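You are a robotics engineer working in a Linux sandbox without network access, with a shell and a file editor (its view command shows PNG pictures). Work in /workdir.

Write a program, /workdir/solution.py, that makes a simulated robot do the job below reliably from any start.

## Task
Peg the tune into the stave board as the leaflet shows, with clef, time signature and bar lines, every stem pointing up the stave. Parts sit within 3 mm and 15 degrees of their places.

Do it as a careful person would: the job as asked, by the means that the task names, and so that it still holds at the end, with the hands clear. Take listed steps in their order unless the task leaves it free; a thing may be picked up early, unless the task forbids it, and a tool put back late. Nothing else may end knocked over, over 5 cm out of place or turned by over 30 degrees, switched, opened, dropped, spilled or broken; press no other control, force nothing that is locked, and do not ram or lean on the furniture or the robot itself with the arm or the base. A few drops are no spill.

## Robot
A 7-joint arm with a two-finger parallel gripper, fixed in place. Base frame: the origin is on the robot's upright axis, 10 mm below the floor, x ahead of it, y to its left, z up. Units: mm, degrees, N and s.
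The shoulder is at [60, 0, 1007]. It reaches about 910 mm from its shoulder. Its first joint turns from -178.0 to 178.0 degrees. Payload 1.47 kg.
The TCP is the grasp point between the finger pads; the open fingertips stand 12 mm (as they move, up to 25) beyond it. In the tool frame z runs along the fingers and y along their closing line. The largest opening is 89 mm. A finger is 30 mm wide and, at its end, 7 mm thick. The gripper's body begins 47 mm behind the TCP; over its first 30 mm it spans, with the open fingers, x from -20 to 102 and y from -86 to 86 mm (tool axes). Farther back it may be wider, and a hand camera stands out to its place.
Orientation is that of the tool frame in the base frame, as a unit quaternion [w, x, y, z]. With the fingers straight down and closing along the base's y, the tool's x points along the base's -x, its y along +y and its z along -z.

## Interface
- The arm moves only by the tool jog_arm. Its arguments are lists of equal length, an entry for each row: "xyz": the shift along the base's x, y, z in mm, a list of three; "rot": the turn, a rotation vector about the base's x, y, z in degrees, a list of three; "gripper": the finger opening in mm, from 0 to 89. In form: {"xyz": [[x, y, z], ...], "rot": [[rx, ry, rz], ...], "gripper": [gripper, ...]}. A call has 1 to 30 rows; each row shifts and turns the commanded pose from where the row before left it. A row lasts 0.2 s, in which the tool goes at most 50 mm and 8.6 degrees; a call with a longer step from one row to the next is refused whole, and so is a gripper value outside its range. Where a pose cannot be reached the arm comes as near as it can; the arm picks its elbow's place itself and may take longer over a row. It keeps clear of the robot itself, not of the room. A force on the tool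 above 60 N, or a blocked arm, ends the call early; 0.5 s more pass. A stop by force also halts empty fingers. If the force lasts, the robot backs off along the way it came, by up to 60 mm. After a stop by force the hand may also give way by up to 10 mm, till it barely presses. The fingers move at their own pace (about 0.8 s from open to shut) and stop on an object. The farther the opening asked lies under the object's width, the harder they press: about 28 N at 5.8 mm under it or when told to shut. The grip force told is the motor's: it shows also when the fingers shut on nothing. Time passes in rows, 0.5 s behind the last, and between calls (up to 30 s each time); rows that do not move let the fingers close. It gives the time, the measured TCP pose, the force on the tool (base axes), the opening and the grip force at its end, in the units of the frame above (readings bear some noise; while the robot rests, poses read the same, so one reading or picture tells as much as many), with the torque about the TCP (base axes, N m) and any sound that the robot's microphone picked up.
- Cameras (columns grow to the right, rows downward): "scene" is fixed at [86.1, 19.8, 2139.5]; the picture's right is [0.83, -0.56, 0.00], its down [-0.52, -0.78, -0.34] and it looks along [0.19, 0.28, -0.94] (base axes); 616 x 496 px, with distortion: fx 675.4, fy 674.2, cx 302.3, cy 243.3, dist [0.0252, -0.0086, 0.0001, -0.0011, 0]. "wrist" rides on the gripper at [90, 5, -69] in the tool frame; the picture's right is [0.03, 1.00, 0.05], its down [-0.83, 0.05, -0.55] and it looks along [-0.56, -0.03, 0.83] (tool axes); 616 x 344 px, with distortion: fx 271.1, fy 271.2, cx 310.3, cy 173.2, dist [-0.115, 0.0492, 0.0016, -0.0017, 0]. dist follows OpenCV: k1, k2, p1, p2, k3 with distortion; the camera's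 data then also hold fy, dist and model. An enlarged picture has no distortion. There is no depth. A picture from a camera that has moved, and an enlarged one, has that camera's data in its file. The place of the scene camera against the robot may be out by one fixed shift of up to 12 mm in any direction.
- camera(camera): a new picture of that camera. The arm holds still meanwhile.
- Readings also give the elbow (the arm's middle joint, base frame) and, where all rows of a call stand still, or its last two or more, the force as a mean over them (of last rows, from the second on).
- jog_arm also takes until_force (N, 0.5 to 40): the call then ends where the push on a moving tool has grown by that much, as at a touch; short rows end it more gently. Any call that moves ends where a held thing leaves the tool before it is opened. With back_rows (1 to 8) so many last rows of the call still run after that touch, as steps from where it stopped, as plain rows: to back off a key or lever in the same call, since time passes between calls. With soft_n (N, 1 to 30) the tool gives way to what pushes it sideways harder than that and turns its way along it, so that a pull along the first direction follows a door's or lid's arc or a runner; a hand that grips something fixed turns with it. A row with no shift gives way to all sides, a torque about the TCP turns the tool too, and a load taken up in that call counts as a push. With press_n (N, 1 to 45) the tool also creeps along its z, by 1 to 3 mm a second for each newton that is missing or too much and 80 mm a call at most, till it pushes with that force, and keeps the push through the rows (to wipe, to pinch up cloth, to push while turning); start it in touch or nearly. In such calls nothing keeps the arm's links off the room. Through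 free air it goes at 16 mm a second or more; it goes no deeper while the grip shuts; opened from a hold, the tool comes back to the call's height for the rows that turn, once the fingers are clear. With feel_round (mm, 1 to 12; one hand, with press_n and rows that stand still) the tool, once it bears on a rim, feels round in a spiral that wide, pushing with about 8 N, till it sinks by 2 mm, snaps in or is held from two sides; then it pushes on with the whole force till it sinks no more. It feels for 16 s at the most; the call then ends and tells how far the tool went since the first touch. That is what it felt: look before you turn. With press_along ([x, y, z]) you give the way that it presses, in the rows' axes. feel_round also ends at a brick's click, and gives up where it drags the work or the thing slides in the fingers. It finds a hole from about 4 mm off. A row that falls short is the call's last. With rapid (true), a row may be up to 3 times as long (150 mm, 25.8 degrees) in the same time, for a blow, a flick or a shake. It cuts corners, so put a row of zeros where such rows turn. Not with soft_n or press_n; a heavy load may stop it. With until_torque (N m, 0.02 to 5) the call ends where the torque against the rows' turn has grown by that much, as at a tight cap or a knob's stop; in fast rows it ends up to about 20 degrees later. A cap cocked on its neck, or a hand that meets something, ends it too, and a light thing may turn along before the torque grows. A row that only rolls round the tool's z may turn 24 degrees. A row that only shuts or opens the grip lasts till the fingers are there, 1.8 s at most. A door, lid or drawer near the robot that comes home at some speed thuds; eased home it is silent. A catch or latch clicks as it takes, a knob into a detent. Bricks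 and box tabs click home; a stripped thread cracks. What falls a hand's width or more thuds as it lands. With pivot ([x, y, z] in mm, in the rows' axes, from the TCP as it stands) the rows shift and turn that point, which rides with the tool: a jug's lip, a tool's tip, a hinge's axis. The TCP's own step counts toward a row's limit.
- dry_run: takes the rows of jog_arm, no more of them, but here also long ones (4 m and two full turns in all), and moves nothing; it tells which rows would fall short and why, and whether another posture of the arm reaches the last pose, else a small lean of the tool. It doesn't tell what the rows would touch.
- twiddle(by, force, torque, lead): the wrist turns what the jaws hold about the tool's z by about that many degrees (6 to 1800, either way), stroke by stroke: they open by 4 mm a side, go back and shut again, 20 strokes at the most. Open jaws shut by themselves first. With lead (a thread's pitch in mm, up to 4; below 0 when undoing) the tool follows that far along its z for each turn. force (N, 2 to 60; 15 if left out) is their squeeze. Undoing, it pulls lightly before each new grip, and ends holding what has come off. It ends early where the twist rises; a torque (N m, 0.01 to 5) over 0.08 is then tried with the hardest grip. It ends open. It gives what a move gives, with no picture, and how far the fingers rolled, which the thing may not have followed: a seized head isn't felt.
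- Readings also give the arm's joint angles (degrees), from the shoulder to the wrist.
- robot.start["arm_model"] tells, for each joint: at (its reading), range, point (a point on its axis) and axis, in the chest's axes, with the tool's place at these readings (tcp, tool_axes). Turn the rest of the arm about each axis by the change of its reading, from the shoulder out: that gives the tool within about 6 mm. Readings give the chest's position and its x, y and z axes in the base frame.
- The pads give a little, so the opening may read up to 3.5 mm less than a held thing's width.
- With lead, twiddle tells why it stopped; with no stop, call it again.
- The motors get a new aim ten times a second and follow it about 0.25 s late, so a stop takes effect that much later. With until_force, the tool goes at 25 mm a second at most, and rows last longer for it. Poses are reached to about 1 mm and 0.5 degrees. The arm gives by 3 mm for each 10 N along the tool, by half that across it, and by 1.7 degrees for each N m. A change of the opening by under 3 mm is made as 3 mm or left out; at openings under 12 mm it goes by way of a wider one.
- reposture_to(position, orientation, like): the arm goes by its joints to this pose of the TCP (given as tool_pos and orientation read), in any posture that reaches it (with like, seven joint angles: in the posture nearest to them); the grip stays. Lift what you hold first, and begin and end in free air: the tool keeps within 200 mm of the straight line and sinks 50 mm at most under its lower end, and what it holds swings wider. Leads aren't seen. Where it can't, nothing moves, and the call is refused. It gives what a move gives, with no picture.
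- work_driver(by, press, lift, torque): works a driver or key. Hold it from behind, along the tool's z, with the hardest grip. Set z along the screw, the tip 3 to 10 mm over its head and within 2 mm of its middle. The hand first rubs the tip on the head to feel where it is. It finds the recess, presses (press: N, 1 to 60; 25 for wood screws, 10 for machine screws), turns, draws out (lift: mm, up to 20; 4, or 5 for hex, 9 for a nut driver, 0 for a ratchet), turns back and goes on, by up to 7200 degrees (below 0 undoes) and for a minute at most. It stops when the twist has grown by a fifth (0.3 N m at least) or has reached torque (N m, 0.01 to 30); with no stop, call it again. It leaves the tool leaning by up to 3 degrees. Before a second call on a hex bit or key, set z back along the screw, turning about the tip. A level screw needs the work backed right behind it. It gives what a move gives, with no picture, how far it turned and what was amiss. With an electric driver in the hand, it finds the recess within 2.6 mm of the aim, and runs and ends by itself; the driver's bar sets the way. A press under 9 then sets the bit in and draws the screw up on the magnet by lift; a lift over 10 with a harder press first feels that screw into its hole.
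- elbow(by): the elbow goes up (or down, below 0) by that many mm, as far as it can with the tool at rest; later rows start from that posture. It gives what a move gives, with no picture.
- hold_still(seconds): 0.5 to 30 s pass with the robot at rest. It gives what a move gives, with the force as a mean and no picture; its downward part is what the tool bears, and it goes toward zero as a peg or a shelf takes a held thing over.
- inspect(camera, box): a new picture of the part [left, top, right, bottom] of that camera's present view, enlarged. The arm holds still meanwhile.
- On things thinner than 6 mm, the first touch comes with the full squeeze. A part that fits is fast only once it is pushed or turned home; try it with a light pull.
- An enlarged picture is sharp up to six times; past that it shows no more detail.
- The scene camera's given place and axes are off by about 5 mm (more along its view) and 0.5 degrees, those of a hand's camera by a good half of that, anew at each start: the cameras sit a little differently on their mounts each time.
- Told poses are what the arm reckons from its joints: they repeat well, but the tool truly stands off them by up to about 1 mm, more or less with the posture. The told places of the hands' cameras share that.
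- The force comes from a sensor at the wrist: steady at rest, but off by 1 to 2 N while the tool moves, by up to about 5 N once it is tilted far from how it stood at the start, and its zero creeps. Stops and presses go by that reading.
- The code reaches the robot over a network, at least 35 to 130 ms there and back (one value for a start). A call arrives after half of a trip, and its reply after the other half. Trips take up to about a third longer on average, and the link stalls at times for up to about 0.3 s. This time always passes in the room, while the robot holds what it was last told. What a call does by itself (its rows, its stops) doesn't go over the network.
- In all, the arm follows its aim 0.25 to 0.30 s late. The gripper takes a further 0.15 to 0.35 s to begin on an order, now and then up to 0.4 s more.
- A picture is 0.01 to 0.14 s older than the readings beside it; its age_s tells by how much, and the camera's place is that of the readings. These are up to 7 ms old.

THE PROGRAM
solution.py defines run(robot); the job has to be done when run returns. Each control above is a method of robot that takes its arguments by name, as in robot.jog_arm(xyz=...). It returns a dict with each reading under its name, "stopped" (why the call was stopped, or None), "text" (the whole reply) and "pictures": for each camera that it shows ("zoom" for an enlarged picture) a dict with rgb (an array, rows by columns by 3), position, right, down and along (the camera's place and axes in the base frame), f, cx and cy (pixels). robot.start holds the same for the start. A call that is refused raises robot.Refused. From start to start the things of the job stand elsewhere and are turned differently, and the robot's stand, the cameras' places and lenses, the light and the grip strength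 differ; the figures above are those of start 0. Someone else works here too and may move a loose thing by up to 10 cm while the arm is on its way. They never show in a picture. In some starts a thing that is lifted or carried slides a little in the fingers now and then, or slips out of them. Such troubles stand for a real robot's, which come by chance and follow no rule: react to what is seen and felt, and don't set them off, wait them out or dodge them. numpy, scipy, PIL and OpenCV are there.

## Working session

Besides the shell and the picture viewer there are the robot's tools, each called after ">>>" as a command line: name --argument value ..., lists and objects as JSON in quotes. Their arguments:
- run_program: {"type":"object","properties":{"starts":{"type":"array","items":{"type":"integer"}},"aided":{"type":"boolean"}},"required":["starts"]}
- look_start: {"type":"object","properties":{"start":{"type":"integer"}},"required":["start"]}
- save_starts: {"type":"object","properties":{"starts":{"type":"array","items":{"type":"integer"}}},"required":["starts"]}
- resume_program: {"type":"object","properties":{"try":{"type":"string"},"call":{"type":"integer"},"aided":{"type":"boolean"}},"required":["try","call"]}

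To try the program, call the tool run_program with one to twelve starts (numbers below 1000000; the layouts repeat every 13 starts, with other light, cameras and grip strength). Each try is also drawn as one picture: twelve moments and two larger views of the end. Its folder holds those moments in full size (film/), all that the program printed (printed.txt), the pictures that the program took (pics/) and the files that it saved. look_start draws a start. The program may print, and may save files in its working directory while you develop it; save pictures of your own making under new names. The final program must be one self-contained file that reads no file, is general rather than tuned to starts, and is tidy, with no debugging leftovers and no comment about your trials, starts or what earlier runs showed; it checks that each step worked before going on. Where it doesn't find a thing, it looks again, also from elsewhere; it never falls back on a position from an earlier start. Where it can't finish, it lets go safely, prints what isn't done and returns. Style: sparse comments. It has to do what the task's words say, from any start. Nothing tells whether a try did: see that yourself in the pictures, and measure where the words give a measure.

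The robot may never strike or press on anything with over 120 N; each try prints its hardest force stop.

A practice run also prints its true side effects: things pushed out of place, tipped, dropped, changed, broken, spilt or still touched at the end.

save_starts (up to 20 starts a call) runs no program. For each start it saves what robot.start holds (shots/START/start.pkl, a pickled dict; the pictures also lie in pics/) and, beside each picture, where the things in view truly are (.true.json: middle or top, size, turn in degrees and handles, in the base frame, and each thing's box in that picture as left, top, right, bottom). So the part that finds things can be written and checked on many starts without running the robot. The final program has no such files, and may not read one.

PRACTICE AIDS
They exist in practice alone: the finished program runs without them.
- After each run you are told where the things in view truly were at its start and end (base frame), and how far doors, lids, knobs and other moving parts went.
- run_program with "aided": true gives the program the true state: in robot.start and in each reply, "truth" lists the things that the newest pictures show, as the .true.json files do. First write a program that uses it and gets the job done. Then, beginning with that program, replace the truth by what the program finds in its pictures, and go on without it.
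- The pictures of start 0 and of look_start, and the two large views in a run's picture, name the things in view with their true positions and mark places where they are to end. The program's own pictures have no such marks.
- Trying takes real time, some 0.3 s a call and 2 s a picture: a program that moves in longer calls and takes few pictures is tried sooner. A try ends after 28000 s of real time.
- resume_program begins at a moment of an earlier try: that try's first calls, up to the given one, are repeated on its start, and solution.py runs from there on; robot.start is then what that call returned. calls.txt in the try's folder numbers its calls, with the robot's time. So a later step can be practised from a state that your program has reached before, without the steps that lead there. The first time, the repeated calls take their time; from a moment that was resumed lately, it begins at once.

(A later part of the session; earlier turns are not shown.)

```bash
cd /workdir && cat src/a_geom.py src/b_shapes.py
```

```text
"""Pegs the leaflet's tune into the stave board.

Work is done in the board frame: origin in the middle of the board's top, x along the stave, y up the stave.
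Poses are 4x4 matrices, lengths are mm and angles degrees.
"""
import contextlib
import copy
import itertools
from collections import Counter

import cv2
import numpy as np
from scipy import ndimage
from scipy.optimize import least_squares, minimize
from scipy.spatial.transform import Rotation

# The kit's shape at nominal size. Its true size, place and height are measured at run time.
COLUMNS = [('clef', -240.5), ('time', -208.5), ('note', -172.5), ('note', -140.5), ('note', -108.5),
           ('note', -76.5), ('bar', -48.5), ('note', -20.5), ('note', 11.5), ('bar', 39.5), ('note', 67.5),
           ('note', 99.5), ('note', 131.5), ('note', 163.5), ('bar', 191.5), ('note', 219.5)]
PITCH_ROWS = np.arange(-55., 16, 10)
PAIR_ROWS = np.array([-25., 35])
DOTS = np.array([(x, y, 0) for kind, x in COLUMNS for y in (PITCH_ROWS if kind == 'note' else PAIR_ROWS)])
RACK_TOP, MAT_TOP, TABLE_TOP = -8.5, -20.5, -29.3
RACK_HOLES = np.array([(62. * k, -190, RACK_TOP) for k in range(-5, 6)])
HOLDERS = np.array([(x, -20, RACK_TOP) for x in (-365, -325, -288, 310, 365)])
FURNITURE = [('rim', (-400, -240, TABLE_TOP), (400, 100, MAT_TOP - 0.8)),
             ('mat', (-397, -237, TABLE_TOP), (397, 97, MAT_TOP)),
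             ('wood', (-350, -205, MAT_TOP), (350, -134.7, RACK_TOP)),
             *[('wood', (x - 12, -70, MAT_TOP), (x + 12, 30, RACK_TOP)) for x in HOLDERS[:, 0]],
             ('board', (-262, -75, MAT_TOP), (262, 75, 0))]

X, Y, Z = np.eye(3)
DOWN = np.diag([1., -1, -1])


class Trouble(Exception):
    """A step did not work."""


# ---------------------------------------------------------------- geometry

def rot(vector):
    return Rotation.from_rotvec(vector, degrees=True).as_matrix()


def rotvec(matrix):
    return Rotation.from_matrix(matrix).as_rotvec(degrees=True)


def norm(v):
    return np.linalg.norm(v, axis=-1)


def unit(v):
    return np.asarray(v) / np.maximum(norm(v), 1e-9)[..., None]


def heading(v):
    return np.degrees(np.arctan2(v[..., 1], v[..., 0]))


def wrap(angle, period=360):
    return (angle + period / 2) % period - period / 2


def direction(azimuth, zenith=90):
    a, z = np.radians([azimuth, zenith])
    return np.array([np.cos(a) * np.sin(z), np.sin(a) * np.sin(z), np.cos(z)])


def angle_between(a, b):
    return np.degrees(np.arccos(np.clip((unit(a) * unit(b)).sum(-1), -1, 1)))


def frame(turn=np.eye(3), at=(0, 0, 0)):
    pose = np.zeros(np.broadcast_shapes(np.shape(turn)[:-2], np.shape(at)[:-1]) + (4, 4))
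    pose[..., :3, :3], pose[..., :3, 3], pose[..., 3, 3] = turn, at, 1
    return pose


def shifted(pose, by):
    return frame(pose[..., :3, :3], pose[..., :3, 3] + by)


def inverse(pose):
    return np.linalg.inv(pose)


def apply(pose, points):
    if pose.ndim == 2:
        return points @ pose[:3, :3].T + pose[:3, 3]
    return points @ pose[:, :3, :3].transpose(0, 2, 1) + pose[:, None, :3, 3]


def spans(boxes):
    """Turns boxes given by two corners into boxes given by a centre and three half edges."""
    low, high = np.split(np.asarray(boxes, float), 2, -2)
    return np.concatenate([(low + high) / 2, (high - low) / 2 * np.eye(3)], -2)


def placed(pose, boxes):
    boxes = boxes @ np.swapaxes(pose[..., None, :3, :3], -1, -2)
    boxes[..., 0, :] += pose[..., None, :3, 3]
    return boxes


def clearance(bodies, shifts, obstacles, enough):
    """The gap, up to `enough`, between the obstacles and each body of boxes at each of its shifts."""
    gaps = np.full(shifts.shape[:2], enough, np.float32)
    low, high = shifts.min(1, keepdims=True), shifts.max(1, keepdims=True)
    centres, extents = bodies[:, :, 0] + (low + high) / 2, np.abs(bodies[:, :, 1:]).sum(2) + (high - low) / 2
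    first, second = np.triu_indices(6, 1)
    for obstacle in obstacles:
        apart = (np.abs(centres - obstacle[0]) - extents - np.abs(obstacle[1:]).sum(0)).max(2)
        for box in np.flatnonzero((apart < enough).any(0)):
            near = np.flatnonzero(apart[:, box] < enough)
            edges = np.concatenate([bodies[near, box, 1:], np.broadcast_to(obstacle[1:], (len(near), 3, 3))], 1)
            axes = unit(np.cross(edges[:, first], edges[:, second]) + 1e-6 * Z).astype(np.float32)
            offsets = (shifts[near] + bodies[near, box, :1] - obstacle[0]).astype(np.float32)
            radii = np.abs(axes @ edges.transpose(0, 2, 1)).sum(2, keepdims=True, dtype=np.float32)
            gaps[near] = np.minimum(gaps[near], (np.abs(axes @ offsets.transpose(0, 2, 1)) - radii).max(1))
    return gaps


def grid(xs, ys, z):
    x, y = np.meshgrid(xs, ys)
    return np.stack([x, y, z + 0. * x], -1)


def blur(image, sigma):
    return cv2.GaussianBlur(np.asarray(image, np.float32), (0, 0), sigma)


def disc(radius):
    return cv2.getStructuringElement(cv2.MORPH_ELLIPSE, (2 * int(radius) + 1,) * 2)


def sample(image, pixels):
    """Interpolates an image at an array of pixel positions of any shape."""
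    flat = np.nan_to_num(pixels.reshape(-1, 2)).clip(-9, 9999).astype(np.float32)
    padded = np.concatenate([flat, np.zeros((-len(flat) % 512 or 512, 2), np.float32)]).reshape(-1, 512, 2)
    values = cv2.remap(image, padded, None, cv2.INTER_LINEAR, borderMode=cv2.BORDER_REPLICATE)
    return values.reshape((-1,) + image.shape[2:])[:len(flat)].reshape(pixels.shape[:-1] + image.shape[2:])


def correlation(a, b):
    a, b = a - a.mean(), b - b.mean()
    return float((a * b).sum() / np.sqrt((a * a).sum() * (b * b).sum() + 1e-9))


class View:
    """A picture with its camera; `world` is the working frame and `mount` the camera's mounting error."""

    def __init__(self, picture, world=np.eye(4), mount=np.eye(4)):
        self.rgb = np.asarray(picture['rgb'], np.float32)
        self.size = np.array(self.rgb.shape[1::-1])
        axes = np.column_stack([picture[key] for key in ('right', 'down', 'along')])
        self.told = frame(rot(rotvec(axes)), picture['position'])
        self.pose = inverse(world) @ self.told @ mount
        self.focal = np.array([picture['f'], picture.get('fy', picture['f'])])
        self.centre = np.array([picture['cx'], picture['cy']])
        self.dist = picture.get('dist')
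        self.clear = np.ones(self.rgb.shape[:2], np.uint8)
        self.log = np.log(self.rgb + 10)
        self.grey = self.log.mean(2)

    @property
    def eye(self):
        return self.pose[:3, 3]

    def project(self, points):
        local = (points - self.eye) @ self.pose[:3, :3]
        xy = local[..., :2] / np.maximum(local[..., 2:], 1)
        if self.dist is not None:
            k1, k2, p1, p2, k3 = self.dist
            x, y = xy[..., 0], xy[..., 1]
            r = np.minimum(x * x + y * y, 3)
            radial = 1 + r * (k1 + r * (k2 + r * k3))
            xy = np.stack([x * radial + 2 * p1 * x * y + p2 * (r + 2 * x * x),
                           y * radial + 2 * p2 * x * y + p1 * (r + 2 * y * y)], -1)
        return xy * self.focal + self.centre

    def rays(self, pixels):
        xy = (np.asarray(pixels, float) - self.centre) / self.focal
        if self.dist is not None:
            xy = cv2.undistortPoints(xy.reshape(-1, 1, 2), np.eye(3), np.array(self.dist)).reshape(xy.shape)
        return np.concatenate([xy, np.ones_like(xy[..., :1])], -1) @ self.pose[:3, :3].T

    def on_level(self, pixels, z):
        rays = self.rays(pixels)
        return self.eye + rays * ((z - self.eye[2]) / np.minimum(rays[..., 2:], -0.05))

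    def shows(self, pixels, margin=2):
        inside = ((pixels >= margin) & (pixels <= self.size - 1 - margin)).all(-1)
        return inside & (sample(self.clear, pixels) > 0)

    def without(self, bodies):
        """A copy of the view in which convex bodies, given by their corners, are masked out."""
        view = copy.copy(self)
        view.clear = self.clear.copy()
        for corners in bodies:
            if ((corners - self.eye) @ self.pose[:3, 2]).min() > 1:
                outline = cv2.convexHull(self.project(corners).clip(-2e4, 2e4).astype(np.int32))
                cv2.fillConvexPoly(view.clear, outline, 0)
        return view


# ---------------------------------------------------------------- the parts' shapes

PEG, PEG_RADIUS = 10., 2.8
HEAD_RADII, HEAD_SLANT, HEAD_HEIGHT = np.array([9.5, 7.3]), 20., 15.9
RING_DEPTH, HOLLOW_RADII = 2.4, np.array([7.2, 4.7])
STEM = ((6.1, 0, 0), (9.1, 48, 3))
BLOCKS = {'clef': (32.4, 110, 14), 'time': (22, 80, 14), 'bar': (5, 81.6, 16)}
FOUR = np.array([(0.6, 2.7), (0.6, 7.9), (-8.7, 7.9), (-8.7, 13), (-2.8, 34.2), (6.8, 34.2), (6.8, 12.8), (8.6, 12.8),
                 (8.6, 7.9), (6.8, 7.9), (6.8, 2.7)])
TREBLE = np.array([(-3.4, -54), (-9, -48.8), (-8.8, -43.2), (-5.6, -40.6), (-1.4, -43), (0.2, -40.4), (0, -35),
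                   (-5, -34.4), (-9.4, -32.2), (-13.4, -28), (-16, -23), (-16, -15), (-12, -4.2), (-4.4, 8.4),
                   (-5.8, 28.2), (-4.2, 42.6), (0.2, 52.6), (3.4, 54.4), (6.4, 52.4), (10.2, 45.8), (11.9, 33),
                   (8.6, 18), (3.4, 7.6), (4.6, -8.6), (10, -12), (13.4, -18.2), (13.8, -21.8), (11.6, -28.4),
                   (7.2, -32.6), (7.6, -40.4), (4.8, -50.6)])
GLYPHS = {'time': [FOUR, FOUR - (0, 36.6)], 'clef': [TREBLE]}
BEVEL = 0.2
STEMMED, RINGED = ('quarter', 'half'), ('half', 'whole')
NOTES = STEMMED + ('whole',)
UNIT_BOX = np.array([(-0.5, -0.5, 0), (0.5, 0.5, 1)])


def edge_points(lines):
    """Points along lines given as (start, run, one face, other face), each with its line's direction and faces."""
    return np.array([(start + run * (k + 0.5) / count, unit(run), one, other) for start, run, one, other in lines
                     for count in [max(round(norm(run) / 2.2), 1)] for k in range(count)]).reshape(-1, 4, 3)


class Prism:
    """A convex upright prism, with points along its edges and on its faces."""

    def __init__(self, outline, bottom, top, tone):
        self.tone = tone
        corners = np.column_stack([outline, np.zeros(len(outline))])
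        sides = np.roll(corners, -1, 0) - corners
        outward = unit(np.cross(sides, Z))
        self.vertices = np.concatenate([corners + bottom * Z, corners + top * Z])
        self.normals = np.concatenate([outward, [-Z, Z]])
        self.offsets = np.concatenate([(outward * corners).sum(1), [-bottom, top]])
        lines = []
        for corner, side, face, previous in zip(corners, sides, outward, np.roll(outward, 1, 0)):
            lines += [(corner + bottom * Z, side, face, -Z), (corner + top * Z, side, face, Z),
                      (corner + bottom * Z, (top - bottom) * Z, face, previous)]
        self.edges = edge_points(lines)

    def blocks(self, points, eye):
        """Whether the prism lies between the points and the eye."""
        room = self.offsets - 0.15 - points @ self.normals.T
        rate = (eye - points) @ self.normals.T
        crossing = room / np.where(np.abs(rate) < 1e-9, 1e-9, rate)
        return np.where(rate < 0, crossing, 0).max(1) < np.where(rate >= 0, crossing, 1).min(1)


def oval(radii, centre=(0, 0), slant=0, count=24):
    angles = np.arange(count) * 2 * np.pi / count
    return np.column_stack([np.cos(angles), np.sin(angles)]) * radii @ rot(slant * Z)[:2, :2].T + centre


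def cuboid(low, high, tone):
    return Prism([(low[0], low[1]), (high[0], low[1]), (high[0], high[1]), (low[0], high[1])], low[2], high[2], tone)


class Shape:
    """A part: z up, y along its stem or its length, the origin in the middle of the face that carries the pegs."""

    def __init__(self, kind, scale):
        self.kind, self.scale = kind, scale
        if kind in NOTES:
            self.size = np.array([*2 * HEAD_RADII, HEAD_HEIGHT]) * scale
            self.pegs = np.zeros((1, 3))
            self.solids = [Prism(oval(HEAD_RADII * scale, slant=HEAD_SLANT), 0, self.size[2],
                                 'black' if kind == 'quarter' else 'white')]
            steps = np.array([(1, 0.4, 1), (0.78, 0.78, 1), (0.4, 1, 1)]) * self.size
            self.body = placed(frame(rot(HEAD_SLANT * Z)), spans(steps[:, None] * UNIT_BOX))
            if kind in STEMMED:
                self.solids.append(cuboid(*np.array(STEM) * scale, 'black'))
        else:
            self.size = np.array(BLOCKS[kind]) * scale
            self.pegs = np.outer(PAIR_ROWS - PAIR_ROWS.mean(), Y) * scale
            self.solids = [cuboid(*self.size * UNIT_BOX, 'black' if kind == 'bar' else 'white')]
            self.body = spans([self.size * UNIT_BOX])
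        self.peg_length = PEG * scale
        self.solids += [Prism(oval(PEG_RADIUS * scale, peg[:2], count=12), -self.peg_length, 0, 'wood')
                        for peg in self.pegs]
        self.limbs = spans([(solid.vertices.min(0), solid.vertices.max(0)) for solid in self.solids[1:]])
        self.boxes = np.concatenate([self.body, self.limbs])
        self.middle = self.size[2] / 2 * Z
        self.vertices = np.concatenate([solid.vertices for solid in self.solids])
        edges = [solid.edges for solid in self.solids] + [self.painted_edges()]
        self.points, self.tangents, *self.faces = np.concatenate(edges).transpose(1, 0, 2)
        self.owner = np.repeat(np.arange(len(edges)), [len(group) for group in edges])
        self.painted, self.owner = self.owner == len(self.solids), self.owner % len(self.solids)
        self.sharp = (self.faces[0] * self.faces[1]).sum(1) < 0.5
        self.points = self.points - BEVEL * sum(self.faces) * self.sharp[:, None]

    def head_oval(self, radii, depth):
        """Points round the head, `depth` under its top."""
        return np.insert(oval(radii, slant=HEAD_SLANT), 2, HEAD_HEIGHT - depth, 1) * self.scale

    def painted_edges(self):
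        """The borders of a block's print, or of the black ring that caps a white note."""
        loops = [(np.insert(glyph * self.scale, 2, self.size[2], 1), True) for glyph in GLYPHS.get(self.kind, [])]
        if self.kind in RINGED:
            loops = [(self.head_oval(HOLLOW_RADII, 0), True), (self.head_oval(HEAD_RADII, RING_DEPTH), False)]
        return edge_points((corner, side, *[Z if on_top else unit(np.cross(side, Z))] * 2)
                           for loop, on_top in loops for corner, side in zip(loop, np.roll(loop, -1, 0) - loop))

    def outline(self, eyes):
        """Which edge points stand out, and which lie on a mere crease, for eyes in the part's frame."""
        one, other = [(eyes @ face.T - (self.points * face).sum(1)) / norm(eyes)[..., None] for face in self.faces]
        return (one * other < 0) | (one > 0.2) & self.painted, (one > 0) & (other > 0) & self.sharp

    def resting_turns(self, unusual=False):
        """The ways in which the part may lie."""
        def turns(step, pitches, rolls, full=360):
            angles = [(yaw, pitch, roll) for pitch in pitches for roll in rolls
                      for yaw in np.arange(0, full, step / max(np.cos(np.radians(pitch)), 0.4))]
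            return Rotation.from_euler('ZXY', angles, degrees=True).as_matrix()

        if self.kind == 'whole':
            return np.concatenate([turns(15, [0], [0, 180], 180), turns(10, [0], [60, 90, 110]),
                                   turns(10, [0], [60, 90, 110]) @ rot(70 * Z)])
        if self.kind in BLOCKS:
            rolls = range(0, 360, 20) if unusual else (0, -25, 25, -90, 90, 180)
            return turns(4, (-16, -8, 0, 8, 16), rolls, 360 if self.kind in GLYPHS else 180)
        if unusual:
            return turns(5, range(-45, 80, 8), (-150, -120, -60, -30, 0, 30, 60, 120, 150, 180))
        return np.concatenate([turns(5, range(-35, 90, 6), (-93, 93)), turns(5, (-18, -11, -4, 3), (0, -12, 12)),
                               turns(5, (-10, 0, 10), [180])])


class Furniture:
    """The table and the kit's fixed boards at their true size."""

    def __init__(self, scale):
        table = ((-2000, -2000, -500), (2000, 2000, TABLE_TOP))
        self.corners = np.array([table] + [box for _, *box in FURNITURE]) * scale
        self.boxes = spans(self.corners)
        self.holes = np.concatenate([DOTS, RACK_HOLES, *(HOLDERS + y * Y for y in PAIR_ROWS - PAIR_ROWS.mean())]) * scale

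    def distance(self, points):
        """Signed distance from points to the furniture, with its holes taken as filled."""
        out = np.maximum(self.corners[:, 0] - points[:, None], points[:, None] - self.corners[:, 1])
        return out.max(2).min(1)

    def floor(self, point):
        below = ((self.corners[:, 0] < point) & (point < self.corners[:, 1]))[:, :2].all(1)
        return self.corners[below, 1, 2].max()

    def hides(self, points, eye):
        crossings = (self.corners - points[:, None, None]) / (eye - points + 1e-9)[:, None, None]
        enters, leaves = crossings.min(2).max(2), crossings.max(2).min(2)
        return ((enters < leaves) & (enters > 0)).any(1)

    def pegged(self, shape, pose):
        """Which edge points of a part belong to a peg that stands in a hole."""
        tips = apply(pose, shape.pegs - shape.peg_length * Z)
        offsets = tips[:, None] - self.holes
        inside = ((norm(offsets[..., :2]) < 3) & (offsets[..., 2] < 0)).any(1) & (pose[2, 2] > 0.8)
        return np.concatenate([np.zeros(len(shape.solids) - len(tips), bool), inside])[shape.owner]

    def gap(self, shape, pose):
        return self.distance(apply(pose, shape.points[~self.pegged(shape, pose)])).min()
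```

```bash
cd /workdir && cat src/c_fit.py src/d_arm.py
```

```text
# ---------------------------------------------------------------- fitting parts to pictures

class Edges:
    """The colour gradients of a view, and the scale of their noise."""

    def __init__(self, view):
        self.view = view
        smooth = blur(view.log, 0.9)
        self.dx, self.dy = (cv2.Scharr(smooth, -1, *order, scale=1 / 32) for order in ((1, 0), (0, 1)))
        size = np.sqrt((self.dx ** 2 + self.dy ** 2).mean(2))
        floor = cv2.resize(ndimage.percentile_filter(size[::4, ::4], 35, 15), tuple(view.size))
        self.noise = np.clip(3.5 * floor, 0.006, 0.03) ** 2
        self.sorted = {}

    def across(self, pixels, normals):
        """Squared gradient along the normals, and how surely there is an edge of that direction."""
        dx, dy = sample(self.dx, pixels), sample(self.dy, pixels)
        power = ((dx * normals[..., :1] + dy * normals[..., 1:]) ** 2).mean(-1)
        whole = (dx ** 2 + dy ** 2).mean(-1) + 1e-12
        return power, power / (power + sample(self.noise, pixels)) * (power / whole) ** 4

    def by_direction(self, near, cell, half, bins):
        """Coarse maps of the edges of each direction, on a plane through `near` that faces the camera."""
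        view = self.view
        if tuple(near) not in self.sorted:
            ahead = unit(near - view.eye)
            right = unit(np.cross(view.pose[:3, 1], ahead))
            axes = np.array([right, np.cross(ahead, right)])
            fine = (np.arange(-3 * half, 3 * half + 3) - 1) * cell / 3
            pixels = view.project(near + grid(fine, fine, 0)[..., :2] @ axes)
            known = view.shows(pixels)
            maps = []
            for angle in np.arange(bins) * 180 / bins:
                along = unit(view.project(near + direction(angle)[:2] @ axes) - view.project(near))
                belief = np.full(known.shape, 0.2, np.float32)
                belief[known] = self.across(pixels[known], (along[::-1] * (1, -1)).astype(np.float32))[1]
                maps.append(blur(cv2.dilate(blur(belief, 0.8), disc(2)), 1.8)[1::3, 1::3] * 255)
            self.sorted[tuple(near)] = ahead, axes, np.array(maps, np.uint8)
        return self.sorted[tuple(near)]


def visible_edges(shape, pose, view, furniture):
    """Indices and weights of the edge points that the view shows."""
    eye = apply(inverse(pose), view.eye)
    outline, crease = shape.outline(eye)
    index = np.flatnonzero(outline | crease)
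    points = apply(pose, shape.points[index])
    seen = view.shows(view.project(points))
    for number, solid in enumerate(shape.solids):
        seen &= ~solid.blocks(shape.points[index], eye) | (shape.owner[index] == number)
    sunk = furniture.distance(points) < 0
    seen &= ~np.where(sunk, furniture.pegged(shape, pose)[index], furniture.hides(points, view.eye))
    return index[seen], np.where(outline[index[seen]], 1, 0.3)


def edge_misses(shape, pose, edges, index, reach):
    """For edge points: the signed distance in mm to the picture's edge, the belief in it, and its direction."""
    view = edges.view
    points = apply(pose, shape.points[index])
    outward = unit(np.cross(shape.tangents[index] @ pose[:3, :3].T, points - view.eye))
    pixels = view.project(points)
    along = unit(view.project(points + 0.1 * shape.tangents[index] @ pose[:3, :3].T) - pixels)
    normals = along[:, ::-1] * (1, -1)
    gain = ((view.project(points + outward) - pixels) * normals).sum(1)
    step = 0.7 / np.abs(gain).mean()
    count = int(2.2 * reach / step) + 2
    offsets = np.arange(-count, count + 1) * step
    power, belief = edges.across(pixels[:, None] + np.outer(gain, offsets)[..., None] * normals[:, None],
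                                 normals[:, None])
    before, here, after = np.sqrt([power[:, :-2], power[:, 1:-1], power[:, 2:]])
    place = offsets[1:-1] + step * 0.5 * (before - after) / np.minimum(before + after - 2 * here, -1e-9)
    belief = belief[:, 1:-1] * ((here >= before) & (here > after))
    best = (belief * here ** 0.3 * np.exp(-0.5 * (offsets[1:-1] / reach) ** 2)).argmax(1)
    rows = np.arange(len(index))
    return np.clip(place[rows, best], -9, 9), belief[rows, best], outward


def refine_pose(shape, pose, pictures, furniture, reaches=(2.5, 2, 1.5, 1, 1, 0.7, 0.5, 0.4), prior=None):
    """Pulls the part's edges onto the pictures'. A prior is a pose with a 6x6 stiffness (shift, turn)."""
    for reach in reaches:
        middle = apply(pose, shape.middle)
        normal, pull = np.diag([0.1] * 3 + [10.] * 3), np.zeros(6)
        for edges in pictures:
            index, weight = visible_edges(shape, pose, edges.view, furniture)
            if len(index) < 5:
                continue
            miss, belief, outward = edge_misses(shape, pose, edges, index, reach)
            weight = weight * belief / (1 + (miss / reach) ** 2) ** 2
            effect = np.hstack([outward, np.cross(apply(pose, shape.points[index]) - middle, outward)])
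            normal += effect.T * weight @ effect
            pull += effect.T @ (weight * miss)
        points = apply(pose, shape.points[~furniture.pegged(shape, pose)])
        depths = -furniture.distance(points) - 0.6
        points, depths = points[depths > 0], depths[depths > 0]
        outward = unit(np.stack([furniture.distance(points + 0.1 * axis) - furniture.distance(points)
                                 for axis in (X, Y, Z)], 1))
        effect = np.hstack([outward, np.cross(points - middle, outward)])
        normal += effect.T @ effect
        pull += effect.T @ np.minimum(depths, 2)
        if prior is not None:
            expected, stiffness = prior
            normal += stiffness
            pull += stiffness @ np.concatenate([apply(expected, shape.middle) - middle,
                                                np.radians(rotvec(expected[:3, :3] @ pose[:3, :3].T))])
        step = np.linalg.solve(normal, pull)
        turn = rot(np.degrees(step[3:]))
        pose = frame(turn, middle + step[:3] - turn @ middle) @ pose
    return pose


def agreement(shape, pose, pictures, furniture, solid=None):
    """The share of the outline (of one solid, if given) that the pictures confirm, and its length per picture."""
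    hits = total = 1e-9
    for edges in pictures:
        index, weight = visible_edges(shape, pose, edges.view, furniture)
        weight = weight * (solid is None or shape.owner[index] == solid)
        if len(index) >= 5:
            miss, belief, _ = edge_misses(shape, pose, edges, index, 0.4)
            hits += (weight * belief * np.exp(-0.5 * (miss / 0.45) ** 2)).sum()
            total += weight.sum()
    return hits / (total + 3), total / len(pictures)


def rough_poses(shape, pictures, near, spread, furniture, unusual, count=8):
    """Searches all resting turns and all places round `near` for the best overlaps of outline and edges."""
    cell, bins, half, taken = 1.25, 12, 96, 56
    turns = shape.resting_turns(unusual)
    across = np.arange(-spread, spread + 0.1, 1.6 if spread < 15 else 2.5)
    places = np.concatenate([grid(across, across, z).reshape(-1, 3) for z in np.arange(-14, 15, 2.8)])
    places = near + places[norm(places[:, :2]) <= spread + 1]
    points = (shape.points - shape.middle).astype(np.float32)
    shuffle = np.random.default_rng(0).random(len(points))
    scores = np.zeros((len(turns), len(places)), np.uint16)
    for edges in pictures:
        view = edges.view
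        ahead, axes, maps = edges.by_direction(near, cell, half, bins)
        spots = np.round((places - near) @ axes.T / cell).astype(int)
        low, extent = spots.min(0), np.ptp(spots, axis=0) + 1
        windows = np.lib.stride_tricks.sliding_window_view(maps, extent[::-1], (1, 2))
        for first in range(0, len(turns), 200):
            batch = turns[first:first + 200]
            outline = shape.outline((view.eye - near) @ batch + shape.middle)[0]
            order = np.argsort(shuffle - outline, 1)
            order = np.take_along_axis(order, np.arange(taken) % outline.sum(1)[:, None], 1)
            offsets = points[order] @ batch.transpose(0, 2, 1)
            flat = offsets @ axes.T / (1 + offsets @ ahead / norm(near - view.eye))[..., None]
            corner = np.clip(np.round(flat / cell).astype(int) + half + low, 0, 2 * half + 1 - extent)
            slope = heading(shape.tangents[order] @ batch.transpose(0, 2, 1) @ axes.T)
            sums = windows[np.round(slope * bins / 180).astype(int) % bins, corner[..., 1], corner[..., 0]]
            sums = sums.sum(1, dtype=np.uint16) // len(pictures)
            scores[first:first + 200] += sums[:, spots[:, 1] - low[1], spots[:, 0] - low[0]]
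    poses = frame(turns, places[scores.argmax(1)] - turns @ shape.middle)[np.argsort(~scores.max(1))[:600]]
    depths = -furniture.distance(apply(poses, shape.solids[0].vertices).reshape(-1, 3)).reshape(len(poses), -1)
    poses = poses[np.argsort(depths.max(1) > 5, kind='stable')]
    marks = apply(poses, shape.vertices[::7])
    chosen = []
    while len(poses) and len(chosen) < count:
        chosen.append(poses[0])
        other = norm(marks - marks[0]).max(1) > 9
        poses, marks = poses[other], marks[other]
    return chosen


def fit_part(shape, pictures, near, spread, furniture, unusual=False):
    """The best pose of the part near a place: (evidence, agreement, pose)."""
    def rated(pose):
        share, length = agreement(shape, pose, pictures, furniture)
        gap = furniture.gap(shape, pose)
        share -= 0.08 * max(-gap - 1.3, 0) + 0.03 * max(gap - 2, 0)
        return (share - 0.45) * length, share, pose

    tries = [rated(refine_pose(shape, pose, pictures, furniture, (2, 1.5, 1, 0.7)))
             for pose in rough_poses(shape, pictures, near, spread, furniture, unusual)]
    poses = [pose for _, _, pose in sorted(tries, key=lambda fit: -fit[0])[:3]]
    poses += [poses[0] @ frame(rot(180 * Z))] * (shape.kind in GLYPHS)
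    return max((rated(refine_pose(shape, pose, pictures, furniture)) for pose in poses), key=lambda fit: fit[0])


def track_part(shape, guesses, view, furniture):
    """The part's pose in one picture, near the first guess or else near one of the others: (agreement, pose)."""
    pictures, results = [Edges(view)], []
    for guess in guesses:
        pose = refine_pose(shape, guess, pictures, furniture, prior=(guess, np.diag([0.3] * 3 + [100] * 3)))
        share, length = agreement(shape, pose, pictures, furniture)
        results.append(((share - 0.45) * length, share, pose))
        if results[0][1] > 0.68:
            break
    return max(results, key=lambda result: result[0])[1:]


def ring_contrast(shape, pose, pictures):
    """How much lighter a note's head is than the place of a white note's ring."""
    middle = (HEAD_RADII + HOLLOW_RADII) / 2
    white = np.concatenate([shape.head_oval(0.6 * HOLLOW_RADII, 0), shape.head_oval(HEAD_RADII, 2.5 * RING_DEPTH)])
    black = np.concatenate([shape.head_oval(middle, 0), shape.head_oval(HEAD_RADII, RING_DEPTH / 2)])
    faces = np.where(white[:, 2:] > black[:, 2:] - 0.1, Z, unit(black * (1, 1, 0)))
    steps = [[0]]
    for view in (edges.view for edges in pictures):
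        pixels = view.project(apply(pose, np.array([white, black])))
        seen = view.shows(pixels).all(0) & (faces @ unit(apply(inverse(pose), view.eye)) > 0.35)
        steps.append(np.subtract(*sample(view.grey, pixels))[seen])
    return np.median(np.concatenate(steps))


# ---------------------------------------------------------------- the arm

WIDE = 89.
FINGER_HALF = 15.3
STILL = [0, 0, 0], [0, 0, 0]


def fingertip(opening):
    """How far the fingertips stand beyond the TCP; they swing on 55 mm links."""
    return np.sqrt(55 ** 2 - (opening / 2 - 9) ** 2) - 30


def hand_boxes(opening, shut=None):
    """Boxes round the hand in the tool frame; the fingers' boxes take in their way from `opening` to `shut`."""
    shut = opening if shut is None else shut
    inner, outer, tip = shut / 2, opening / 2, fingertip(np.clip(18, shut, opening))
    side = [((-FINGER_HALF, inner, tip - 50), (FINGER_HALF, outer + 7, tip)),
            ((-FINGER_HALF, inner, tip - 52), (FINGER_HALF, outer + 13, tip - 17)),
            ((-FINGER_HALF, inner + 2, tip - 64), (FINGER_HALF, outer + 26, tip - 46)),
            ((-20, inner / 2, -90), (20, outer + 42, tip - 58))]
    boxes = [box for low, high in side
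             for box in ((low, high), ((low[0], -high[1], low[2]), (high[0], -low[1], high[2])))]
    return np.array(boxes + [((-39, -56, -150), (39, 56, -66)), ((78, -11, -100), (116, 21, -60)),
                             ((39, -4, -150), (108, 14, -88)), ((-48, -62, -205), (48, 62, -150))], float)


def hand_body(opening, shut=None):
    """The hand's boxes by centres and half edges; two slanting ones at the end stand for the fingers' taper."""
    taper = np.array([(0, opening / 2 + 13, fingertip(opening) - 23), FINGER_HALF * X, 3.5 * Y, (0, -9.5, 23)])
    return np.concatenate([spans(hand_boxes(opening, shut)), [taper, taper * (1, -1, 1)]])


def box_corners(boxes):
    return np.array([corner for box in boxes for corner in itertools.product(*zip(*box))])


def hand_distance(one, other):
    marks = np.array([25 * Z, 25 * Z + 30 * X, -75 * Z])
    return norm(apply(one, marks) - apply(other, marks)).max(-1)


def tool_turn(yaw, lean):
    """The downward tool with its camera towards `yaw`, then turned by the level rotation vector `lean`."""
    return rot(lean) @ rot(np.multiply.outer(yaw, Z)) @ DOWN


def yaw_and_lean(turn):
    lean = unit(np.cross(-Z, turn[..., 2])) * angle_between(-Z, turn[..., 2])[..., None]
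    return heading((rot(-lean) @ turn)[..., 0]), lean


class Kinematics:
    def __init__(self, start):
        model, chest = start['arm_model'], np.array(start['chest position'])
        self.zero = np.array(model['at'])
        self.points = np.array(model['point']) + chest
        self.axes = unit(np.array(model['axis']))
        self.tool = frame(np.array(model['tool_axes']).T, model['tcp'] + chest)
        self.low, self.high = (np.array(model['range']) + (8, -8)).T
        self.low[[2, 3]], self.high[2] = (-45, 40), 45

    def forward(self, joints):
        chain, points, axes = frame(at=np.zeros((len(joints), 3))), [], []
        for point, axis, angle in zip(self.points, self.axes, (joints - self.zero).T):
            points.append(apply(chain, point[None])[:, 0])
            axes.append(chain[:, :3, :3] @ axis)
            turn = rot(np.outer(angle, axis))
            chain = chain @ frame(turn, point - turn @ point)
        return chain @ self.tool, np.stack(points, 1), np.stack(axes, 1)

    def bearing(self, poses):
        return heading(poses[..., :3, 3] - 245 * poses[..., :3, 2] - self.points[0])

    def solve(self, poses):
        """Elbow-up joint angles for poses in the base frame, the joints' places, and which poses are reached."""
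        joints = np.tile([0., 25, 0, 95, 0, 65, 0], (len(poses), 1))
        joints[:, 0] = self.bearing(poses)
        joints[:, 6] = wrap(joints[:, 0] - yaw_and_lean(poses[:, :3, :3])[0])
        ease = np.array([1, 1, 0.25, 1, 1, 1, 1])
        for _ in range(22):
            tool, points, axes = self.forward(joints)
            error = np.hstack([(poses[:, :3, 3] - tool[:, :3, 3]) / 300,
                               np.radians(rotvec(poses[:, :3, :3] @ tool[:, :3, :3].transpose(0, 2, 1)))])
            effect = np.concatenate([np.cross(axes, tool[:, None, :3, 3] - points) / 300, axes], 2) * ease[:, None]
            step = effect @ np.linalg.solve(effect.transpose(0, 2, 1) @ effect + 0.002 * np.eye(6), error[..., None])
            step = np.degrees(step[..., 0]) * ease
            step *= np.minimum(1, 20 / (np.abs(step).max(1, keepdims=True) + 1e-9))
            joints = np.clip(joints + step, self.low, self.high)
        reached = (norm(error) < 0.004) & (norm((points[:, 5] - points[:, 0])[:, :2]) > 150)
        return joints, points, reached & (np.abs(joints[:, 4]) < 110)


class Arm:
    """The robot's controls, in the working frame `world`."""

    def __init__(self, robot):
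        self.robot, self.state = robot, robot.start
        self.world, self.mount = np.eye(4), np.eye(4)
        self.opening = WIDE
        self.kinematics = Kinematics(robot.start)
        self.lens = View(robot.start['pictures']['wrist'], self.pose)
        self.lag = np.zeros(3)

    @property
    def pose(self):
        w, x, y, z = self.state['orientation']
        return inverse(self.world) @ frame(Rotation.from_quat([x, y, z, w]).as_matrix(), self.state['tool_pos'])

    @property
    def gap(self):
        return self.state['finger_gap']

    @property
    def force(self):
        return np.array(self.state['contact_force']) @ self.world[:3, :3]

    def miss(self, goal):
        return hand_distance(self.pose, goal)

    def reach(self, poses):
        """The strain of each pose (infinite where it is out of reach) and the joints' places."""
        joints, points, reached = self.kinematics.solve(self.world @ poses)
        strain = (np.maximum(np.abs(joints[:, 6]) - 115, 0) / 40 + np.maximum(60 - joints[:, 3], 0) / 25
                  + np.maximum(np.abs(joints[:, 4]) - 60, 0) / 40 + np.maximum(25 - joints[:, 5], 0) / 25)
        return np.where(reached, strain, np.inf), apply(inverse(self.world), points)

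    def path(self, start, goal, step=45.):
        """Poses from start to goal, turning the way that keeps the last joint off its stops."""
        ends = self.world @ np.array([start, goal])
        yaws, leans = yaw_and_lean(ends[:, :3, :3])
        bearings = self.kinematics.bearing(ends)
        swing = wrap(yaws[1] - yaws[0])
        if abs(swing) > 5 or abs(bearings[1] - bearings[0]) > 5:
            swing = np.diff(bearings + wrap(yaws - bearings))[0]
        turning = np.hypot(1.1 * swing, 1.1 * norm(leans[1] - leans[0]))
        share = np.linspace(0, 1, int(max(norm(goal[:3, 3] - start[:3, 3]) / step, turning / 8)) + 2)[1:]
        turns = tool_turn(yaws[0] + share * swing, leans[0] + np.outer(share, leans[1] - leans[0]))
        return inverse(self.world) @ frame(turns, ends[0, :3, 3] + np.outer(share, ends[1, :3, 3] - ends[0, :3, 3]))

    def follow(self, poses, rest=0, **options):
        """Runs through the poses; tells whether it got through them without a stop.

        Rows add to the commanded pose, which lies `lag` from the measured one.
        """
        poses = np.concatenate([[shifted(self.world @ self.pose, self.lag)], self.world @ poses])
        rows = []
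        for before, after in zip(poses, poses[1:]):
            shift, turn = after[:3, 3] - before[:3, 3], rotvec(after[:3, :3] @ before[:3, :3].T)
            count = int(max(norm(shift) / 49, norm(turn) / 8.4)) + 1
            rows += [((shift / count).round(4).tolist(), (turn / count).round(4).tolist())] * count
        done = self.jog(rows + [STILL] * rest, **options)
        miss = poses[-1, :3, 3] - self.state['tool_pos']
        self.lag = 0.5 * miss * (done and norm(miss) < 4)
        return done

    def jog(self, rows, **options):
        for first in range(0, len(rows), 30):
            shifts, turns = zip(*rows[first:first + 30])
            self.state = self.robot.jog_arm(xyz=list(shifts), rot=list(turns),
                                            gripper=[float(self.opening)] * len(shifts), **options)
            if self.state['stopped']:
                return False
        return True

    def move(self, goal, step=45., rest=0, **options):
        return self.follow(self.path(self.pose, goal, step), rest, **options)

    def settle(self, goal, tolerance=0.7):
        for _ in range(3):
            close = norm(apply(self.pose, 25 * Z) - apply(goal, 25 * Z)) < tolerance
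            if close or not self.move(goal, 3, rest=1, until_force=4):
                break

    def grip(self, opening):
        self.opening = float(np.clip(opening, 0, WIDE))
        self.jog([STILL] * 3)

    def press(self, force, **options):
        """Presses straight down; tells how far the tool sank."""
        before = self.pose[2, 3]
        self.jog([STILL] * 6, press_n=force, press_along=[0, 0, -1], **options)
        self.lag = np.zeros(3)
        return before - self.pose[2, 3]

    def lift_elbow(self):
        wanted = self.kinematics.solve(self.world @ self.pose[None])[1][0, 3]
        now = self.kinematics.forward(np.array([self.state['joint angles']]))[1][0, 3]
        if wanted[2] - now[2] > 25:
            with contextlib.suppress(self.robot.Refused):
                self.state = self.robot.elbow(by=float(wanted[2] - now[2]))

    def swing(self, goal):
        """Goes by the joints to a pose, ending with the elbow up."""
        pose = self.world @ goal
        x, y, z, w = Rotation.from_matrix(pose[:3, :3]).as_quat()
        with contextlib.suppress(self.robot.Refused):
            self.state = self.robot.reposture_to(position=pose[:3, 3].tolist(), orientation=[w, x, y, z],
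                                                 like=self.kinematics.solve(pose[None])[0][0].tolist())
            self.lag = np.zeros(3)

    def picture(self, camera='wrist', around=None):
        """A picture, enlarged round the given points, with the fingers masked out."""
        if around is None:
            picture = self.robot.camera(camera=camera)['pictures'][camera]
        else:
            pixels = self.lens.project(apply(inverse(self.pose), around))
            size = self.lens.size
            half = size / 2 * np.clip((np.ptp(pixels, axis=0) / size).max(), 1 / 6, 0.95)
            middle = np.clip((pixels.min(0) + pixels.max(0)) / 2, half, size - half)
            box = np.round([*(middle - half), *(middle + half)]).astype(int).tolist()
            picture = self.robot.inspect(camera=camera, box=box)['pictures']['zoom']
        if camera != 'wrist':
            return View(picture, self.world)
        fingers = [apply(self.pose, box_corners([box + [[-0.8], [0.8]]])) for box in hand_boxes(self.gap)[:8]]
        return View(picture, self.world, self.mount).without(fingers)
```

```bash
cd /workdir && cat src/e_bench.py src/f_stock.py
```

```text
# ---------------------------------------------------------------- moving and looking

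CRUISE = 52.


def patch(centre, radii):
    return centre + np.insert(oval(radii, count=12), 2, 0, 1)


class Bench:
    """What is known of the table, and moving and looking safely above it."""

    def __init__(self, robot):
        self.arm = Arm(robot)
        self.home, self.scale = self.arm.pose, 1.
        self.cargo = np.zeros((0, 3))

    @property
    def furniture(self):
        return Furniture(self.scale)

    def room(self, poses, joints):
        """How far hand and forearm stay from the leaflet, which leans back behind the tray, and from the table."""
        hand = apply(poses, box_corners(hand_boxes(WIDE)[8:]))
        wrist = np.stack([joints[:, 5], joints[:, 6] - 97 * poses[:, :3, 2], (joints[:, 3] + joints[:, 5]) / 2], 1)

        def from_leaflet(points):
            return (np.array([0, 100 * self.scale, TABLE_TOP]) - points) @ direction(90, 180 - LEAFLET_SLOPE)

        return np.minimum.reduce([from_leaflet(hand).min(1), from_leaflet(wrist).min(1) - 70,
                                  wrist[..., 2].min(1) - 80])

    def strain(self, poses):
        strain, joints = self.arm.reach(poses)
        return np.where(self.room(poses, joints) > 5, strain, np.inf)

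    def raised(self, poses, level=CRUISE):
        points = np.concatenate([box_corners(hand_boxes(WIDE, 0)), self.cargo])
        lowest = apply(poses, points)[..., 2].min(-1)
        return shifted(poses, np.multiply.outer(np.maximum(level - lowest, 0), Z))

    def check_hold(self):
        arm = self.arm
        if len(self.cargo) and arm.gap < arm.opening + 1.2:
            raise Trouble('the part has left the fingers')

    def travel(self, goal):
        """Goes up, across and down to a pose."""
        arm = self.arm
        start, end = self.raised(arm.pose), self.raised(goal)
        across = self.raised(arm.path(start, end))
        bow = np.sin(np.linspace(0, np.pi, len(across) + 1)[1:]).clip(0)
        for depth in (0, 60, 120, 180):
            route = shifted(across, np.outer(bow, -depth * Y))
            if self.room(route, arm.reach(route)[1]).min() > 0:
                break
        arm.follow(np.concatenate([arm.path(arm.pose, start, 25), route]), rest=1)
        self.check_hold()
        if arm.miss(end) > 6:
            arm.move(self.raised(arm.pose, 130))
            arm.swing(self.raised(arm.pose, 130))
            arm.move(self.raised(goal, 130))
            arm.move(end, rest=1)
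        arm.lift_elbow()
        if arm.miss(end) < 6 and end[2, 3] > goal[2, 3]:
            arm.move(goal, 10, until_force=8)
        self.check_hold()
        if arm.miss(goal) > 6:
            raise Trouble('the arm did not get to its goal')

    def look(self, points, offset, yaw=None):
        """A picture of the points, from about this offset from their middle or as near to it as the arm gets."""
        arm = self.arm
        target = (points.min(0) + points.max(0)) / 2
        inward = unit((apply(inverse(arm.world), arm.kinematics.points[0]) - target) * (1, 1, 0))
        detours = np.array([0 * Z, 40 * Z, 60 * inward, 70 * Z - 60 * inward, 130 * inward + 30 * Z,
                            220 * inward + 40 * Z, 330 * inward + 40 * Z])
        yaws = yaw_and_lean(arm.pose[:3, :3])[0] + np.arange(0, 360, 30) if yaw is None else yaw + np.arange(-30, 31, 15)
        detours, yaws = np.repeat(detours, len(yaws), 0), np.tile(yaws, len(detours))
        sight = unit(arm.lens.rays(arm.lens.size * (0.5, 0.31)))
        upright = rot(unit(np.cross(sight, Z)) * angle_between(sight, Z))
        offsets = offset + detours
        turns = tool_turn(yaws, unit(np.cross(Z, offsets)) * angle_between(Z, offsets)[:, None]) @ upright
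        poses = self.raised(frame(turns, target + offsets - turns @ arm.lens.eye))
        costs = self.strain(poses) + norm(detours) / 35
        if yaw is None:
            costs += norm(rotvec(turns @ arm.pose[:3, :3].T)) / 120 + angle_between(turns[:, :, 2], -Z) / 150
        else:
            costs += np.abs(yaws - yaw) / 10
        if not np.isfinite(costs.min()):
            raise Trouble('there is no viewpoint within reach')
        arm.opening = WIDE
        self.travel(poses[costs.argmin()])
        return arm.picture(around=points)

    def find_tray(self):
        """Places the working frame roughly, from a picture of each camera."""
        arm = self.arm
        arm.world = np.eye(4)
        scene = arm.picture('scene')
        heights = np.arange(580, 830, 60.)
        rough, quality = match_tray(scene, scene.eye[2] - heights)
        if quality < 0.35:
            raise Trouble('the tray is not in the picture')
        arm.world = rough
        above = frame(tool_turn(90, 30 * X), (0, -110, 350))
        arm.follow(np.concatenate([arm.path(arm.pose, self.raised(arm.pose, 300)),
                                   arm.path(self.raised(arm.pose, 300), above)]), rest=1)
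        arm.world = np.eye(4)
        wrist = arm.picture()
        near, quality = match_tray(wrist, (wrist.eye[2] - rough[2, 3]) * np.array([0.8, 0.87, 0.94, 1.02, 1.1]))
        if quality < 0.5:
            raise Trouble('the hand camera does not see the tray')
        # A tray of nominal size seems as far from each camera as the true one, divided by the kit's scale.
        self.scale = (scene.eye[2] - wrist.eye[2]) / (scene.eye[2] - rough[2, 3] - wrist.eye[2] + near[2, 3])
        arm.world = frame(near[:3, :3], wrist.eye + self.scale * (near[:3, 3] - wrist.eye))

    def calibrate(self):
        """Measures the board and the hand camera's mounting from the board's holes, seen with many hand turns."""
        arm = self.arm
        views, sightings, error = [], [], np.inf
        for x, yaw, side, zenith, distance in ((0, 90, 180, 8, 400), (-150, 90, 0, 35, 240), (-150, 20, 180, 28, 230),
                                               (-20, -10, 0, 33, 210), (0, 50, 90, 28, 220), (150, 10, 180, 24, 230),
                                               (150, 90, 0, 22, 200), (150, 160, 180, 28, 230), (20, 190, 0, 33, 210),
                                               (-150, 170, 180, 24, 230), (0, 130, -90, 28, 220), (0, 90, 180, 34, 250)):
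            view = self.look(patch((x, -20, 0), distance * (0.27 if views else 0.35)),
                             distance * direction(yaw + side, zenith), yaw)
            dots, pixels = find_dots(view, self.scale, 25 if len(views) < 2 else 12)
            if len(dots) < 14:
                continue
            views.append(view)
            sightings.append((dots, pixels))
            if len(views) >= 2:
                arm.world, self.scale, arm.mount, error = adjust_board(views, sightings, arm.world, self.scale,
                                                                       np.eye(4), True)
            else:
                offset = (view.on_level(pixels, 0) - DOTS[dots] * self.scale).mean(0)
                arm.world = arm.world @ frame(at=offset)
        if len(views) < 7 or error > 0.3:
            raise Trouble("the board's holes were not found")

    def find_board(self):
        """Sets the working frame. The arm first clears the scene camera's view, in another way at each attempt."""
        arm = self.arm
        for swing in (0, 25, -25):
            arm.world = np.eye(4)
            aside = frame(rot(swing * Z)) @ self.home
            if arm.miss(aside) > 10:
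                arm.move(shifted(arm.pose, max(aside[2, 3] - arm.pose[2, 3], 0) * Z))
                arm.move(aside, rest=1)
            with contextlib.suppress(Trouble):
                self.find_tray()
                return self.calibrate()
        raise Trouble('the stave board was not found')

    def follow_board(self):
        """Moves the working frame along with the tray, which slides easily; returns the old frame in the new."""
        before, known, seen = self.arm.world, [], []
        for x in (130, 0, -130):
            view = self.look(patch((x, -20, 0), 75), 290 * Z - 0.1 * x * X, 90)
            dots, pixels = find_dots(view, self.scale, 20)
            known.append(DOTS[dots] * self.scale)
            seen.append(view.on_level(pixels, 0))
        error = np.inf
        if min(map(len, known)) >= 10:
            known, seen = np.concatenate(known), np.concatenate(seen)
            turn = rot(np.angle(np.vdot(*[(dots - dots.mean(0)) @ (1, 1j, 0) for dots in (known, seen)]), True) * Z)
            slide = frame(turn, seen.mean(0) - turn @ known.mean(0))
            self.arm.world, error = before @ slide, np.median(norm(apply(slide, known) - seen))
        if error > 0.7:
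            self.find_board()
        return inverse(self.arm.world) @ before


# ---------------------------------------------------------------- keeping track of the parts

CONVINCING = {'quarter': 0.56, 'half': 0.6, 'whole': 0.62, 'clef': 0.6, 'time': 0.64, 'bar': 0.64}


class Part:
    """A part where it was last seen, with the count of its moves and the tool's poses in those that failed."""

    def __init__(self, shape, pose):
        self.shape, self.pose, self.moves, self.snags = shape, pose, 0, []

    @property
    def boxes(self):
        return placed(self.pose, self.shape.boxes)

    @property
    def middle(self):
        return apply(self.pose, self.shape.middle)

    @property
    def hulls(self):
        return [apply(self.pose, solid.vertices + np.sign(solid.vertices - solid.vertices.mean(0)))
                for solid in self.shape.solids]

    def gap_to(self, others):
        return clearance(self.boxes[None], np.zeros((1, 1, 3)), all_boxes(others), 30)[0, 0]


def all_boxes(parts):
    return np.concatenate([part.boxes for part in parts] + [np.zeros((0, 4, 3))])


class Stock:
    """The parts that have been found, and the search for the others."""

    def __init__(self, bench, kinds):
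        self.bench, self.wanted, self.parts = bench, Counter(kinds), []
        self.shapes = {kind: Shape(kind, bench.scale) for kind in CONVINCING}

    @property
    def missing(self):
        return self.wanted - Counter(part.shape.kind for part in self.parts)

    def others(self, part):
        return [other for other in self.parts if other is not part]

    def unexplained(self, view):
        return view.without([hull for part in self.parts for hull in part.hulls])

    def circle(self, near, first=90):
        """Close views of a place from three sides."""
        views = []
        for azimuth in first + np.array([0, 120, 240, 60, 180]):
            if len(views) < 3:
                with contextlib.suppress(Trouble):
                    views.append(self.bench.look(patch(near, 62), 230 * direction(azimuth, 27)))
        return views

    def recognise(self, views, near, kinds, spread, unusual):
        """The part that explains the views best, and by how much its fit is better than needed."""
        pictures, fits = [Edges(self.unexplained(view)) for view in views], {}
        for kind in kinds if len(views) > 1 else ():
            shape = self.shapes[kind]
            evidence, share, pose = fit_part(shape, pictures, near, spread if kind in NOTES else 34,
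                                             self.bench.furniture, unusual)
            if kind in NOTES and (ring_contrast(shape, pose, pictures) > 0.4) != (kind in RINGED):
                continue
            if evidence > 3:
                fits[kind] = share - CONVINCING[kind], Part(shape, pose)
        if 'half' in fits and 'whole' in fits and norm(fits['half'][1].middle - fits['whole'][1].middle) < 8:
            stem = agreement(self.shapes['half'], fits['half'][1].pose, pictures, self.bench.furniture, 1)[0]
            del fits['whole' if stem > 0.4 else 'half']
        return max(fits.values(), key=lambda fit: fit[0], default=(-1, None))

    def examine(self, near, kinds, spread=14, unusual=False):
        """Looks at a place, and again from elsewhere if in doubt; notes and returns the part that lies there."""
        views = self.circle(near)
        margin, part = self.recognise(views, near, kinds, spread, False)
        if margin < 0.05 and (unusual or margin > -0.1):
            margin, part = max((margin, part), self.recognise(views, near, kinds, spread, True), key=lambda f: f[0])
        if margin > -0.1 and (margin < 0.05 or norm(part.middle - near) > 22):
            near, views = part.middle, self.circle(part.middle, 30)
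            margin, part = max((self.recognise(views, near, kinds, 10, odd) for odd in (False, True)),
                               key=lambda fit: fit[0])
        if margin < 0:
            return None
        twins = [other for other in self.parts if norm(other.middle - part.middle) < 10]
        if twins:
            self.parts = [other for other in self.parts if other not in twins]
            return self.examine(part.middle, {*kinds, *(twin.shape.kind for twin in twins)}, 14, True)
        self.parts.append(part)
        return part

    def relocate(self, part):
        """Measures a part anew, and forgets it if it is no longer near its place."""
        self.parts.remove(part)
        near = np.minimum(part.middle, (np.inf, np.inf, self.bench.furniture.floor(part.middle) + 14))
        found = self.examine(near, NOTES if part.shape.kind in NOTES else [part.shape.kind], 24, True)
        if found and found.shape is part.shape:
            found.moves, found.snags = part.moves, part.snags

    def follow_board(self):
        change = self.bench.follow_board()
        for part in self.parts:
            if self.bench.furniture.floor(part.middle) < TABLE_TOP * self.bench.scale + 1:
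                part.pose = change @ part.pose

    def search(self, near=None, thorough=False):
        """Surveys the table, or the stretch of it round a place, and examines what lies about."""
        scale, views = self.bench.scale, []
        columns = (-540, -370, -190, 0, 190, 370, 540) if thorough else (-450, -290, -100, 100, 290, 450)
        for row, y in enumerate((60, -90, -230) if thorough else (5, -185)):
            for x in columns[::(-1) ** row]:
                if near is None or abs(x - near[0]) < 280:
                    with contextlib.suppress(Trouble):
                        views.append(self.bench.look(patch((x, y, -20), (215, 115)), 340 * Z - 0.15 * x * X, 90))
        if near is None and set(self.missing) & set(BLOCKS):
            in_board = [(x, PAIR_ROWS.mean(), 0) for kind, x in COLUMNS if thorough and kind in self.missing]
            for seat in np.array([*HOLDERS, *in_board]) * scale:
                if all(norm(part.middle - seat) > 20 for part in self.parts):
                    self.examine(seat + 4 * Z, BLOCKS)
        for least, spread in ((0.4, 14), (0.2 if thorough else 0.3, 24)):
            places, scores = find_blobs([self.unexplained(view) for view in views], scale)
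            scores -= 0.15 * (places[:, 1] < -275 * scale)
            for index in np.argsort(-scores)[:min((scores > least).sum(), 12 + 2 * sum(self.missing.values()))]:
                spot = spans([[places[index] - (1, 1, 12), places[index] + (1, 1, 12)]])
                if self.missing and clearance(spot[None], np.zeros((1, 1, 3)), all_boxes(self.parts), 3) > 2:
                    self.examine(places[index], NOTES + tuple(set(self.missing) & set(BLOCKS)), spread, spread > 14)
```

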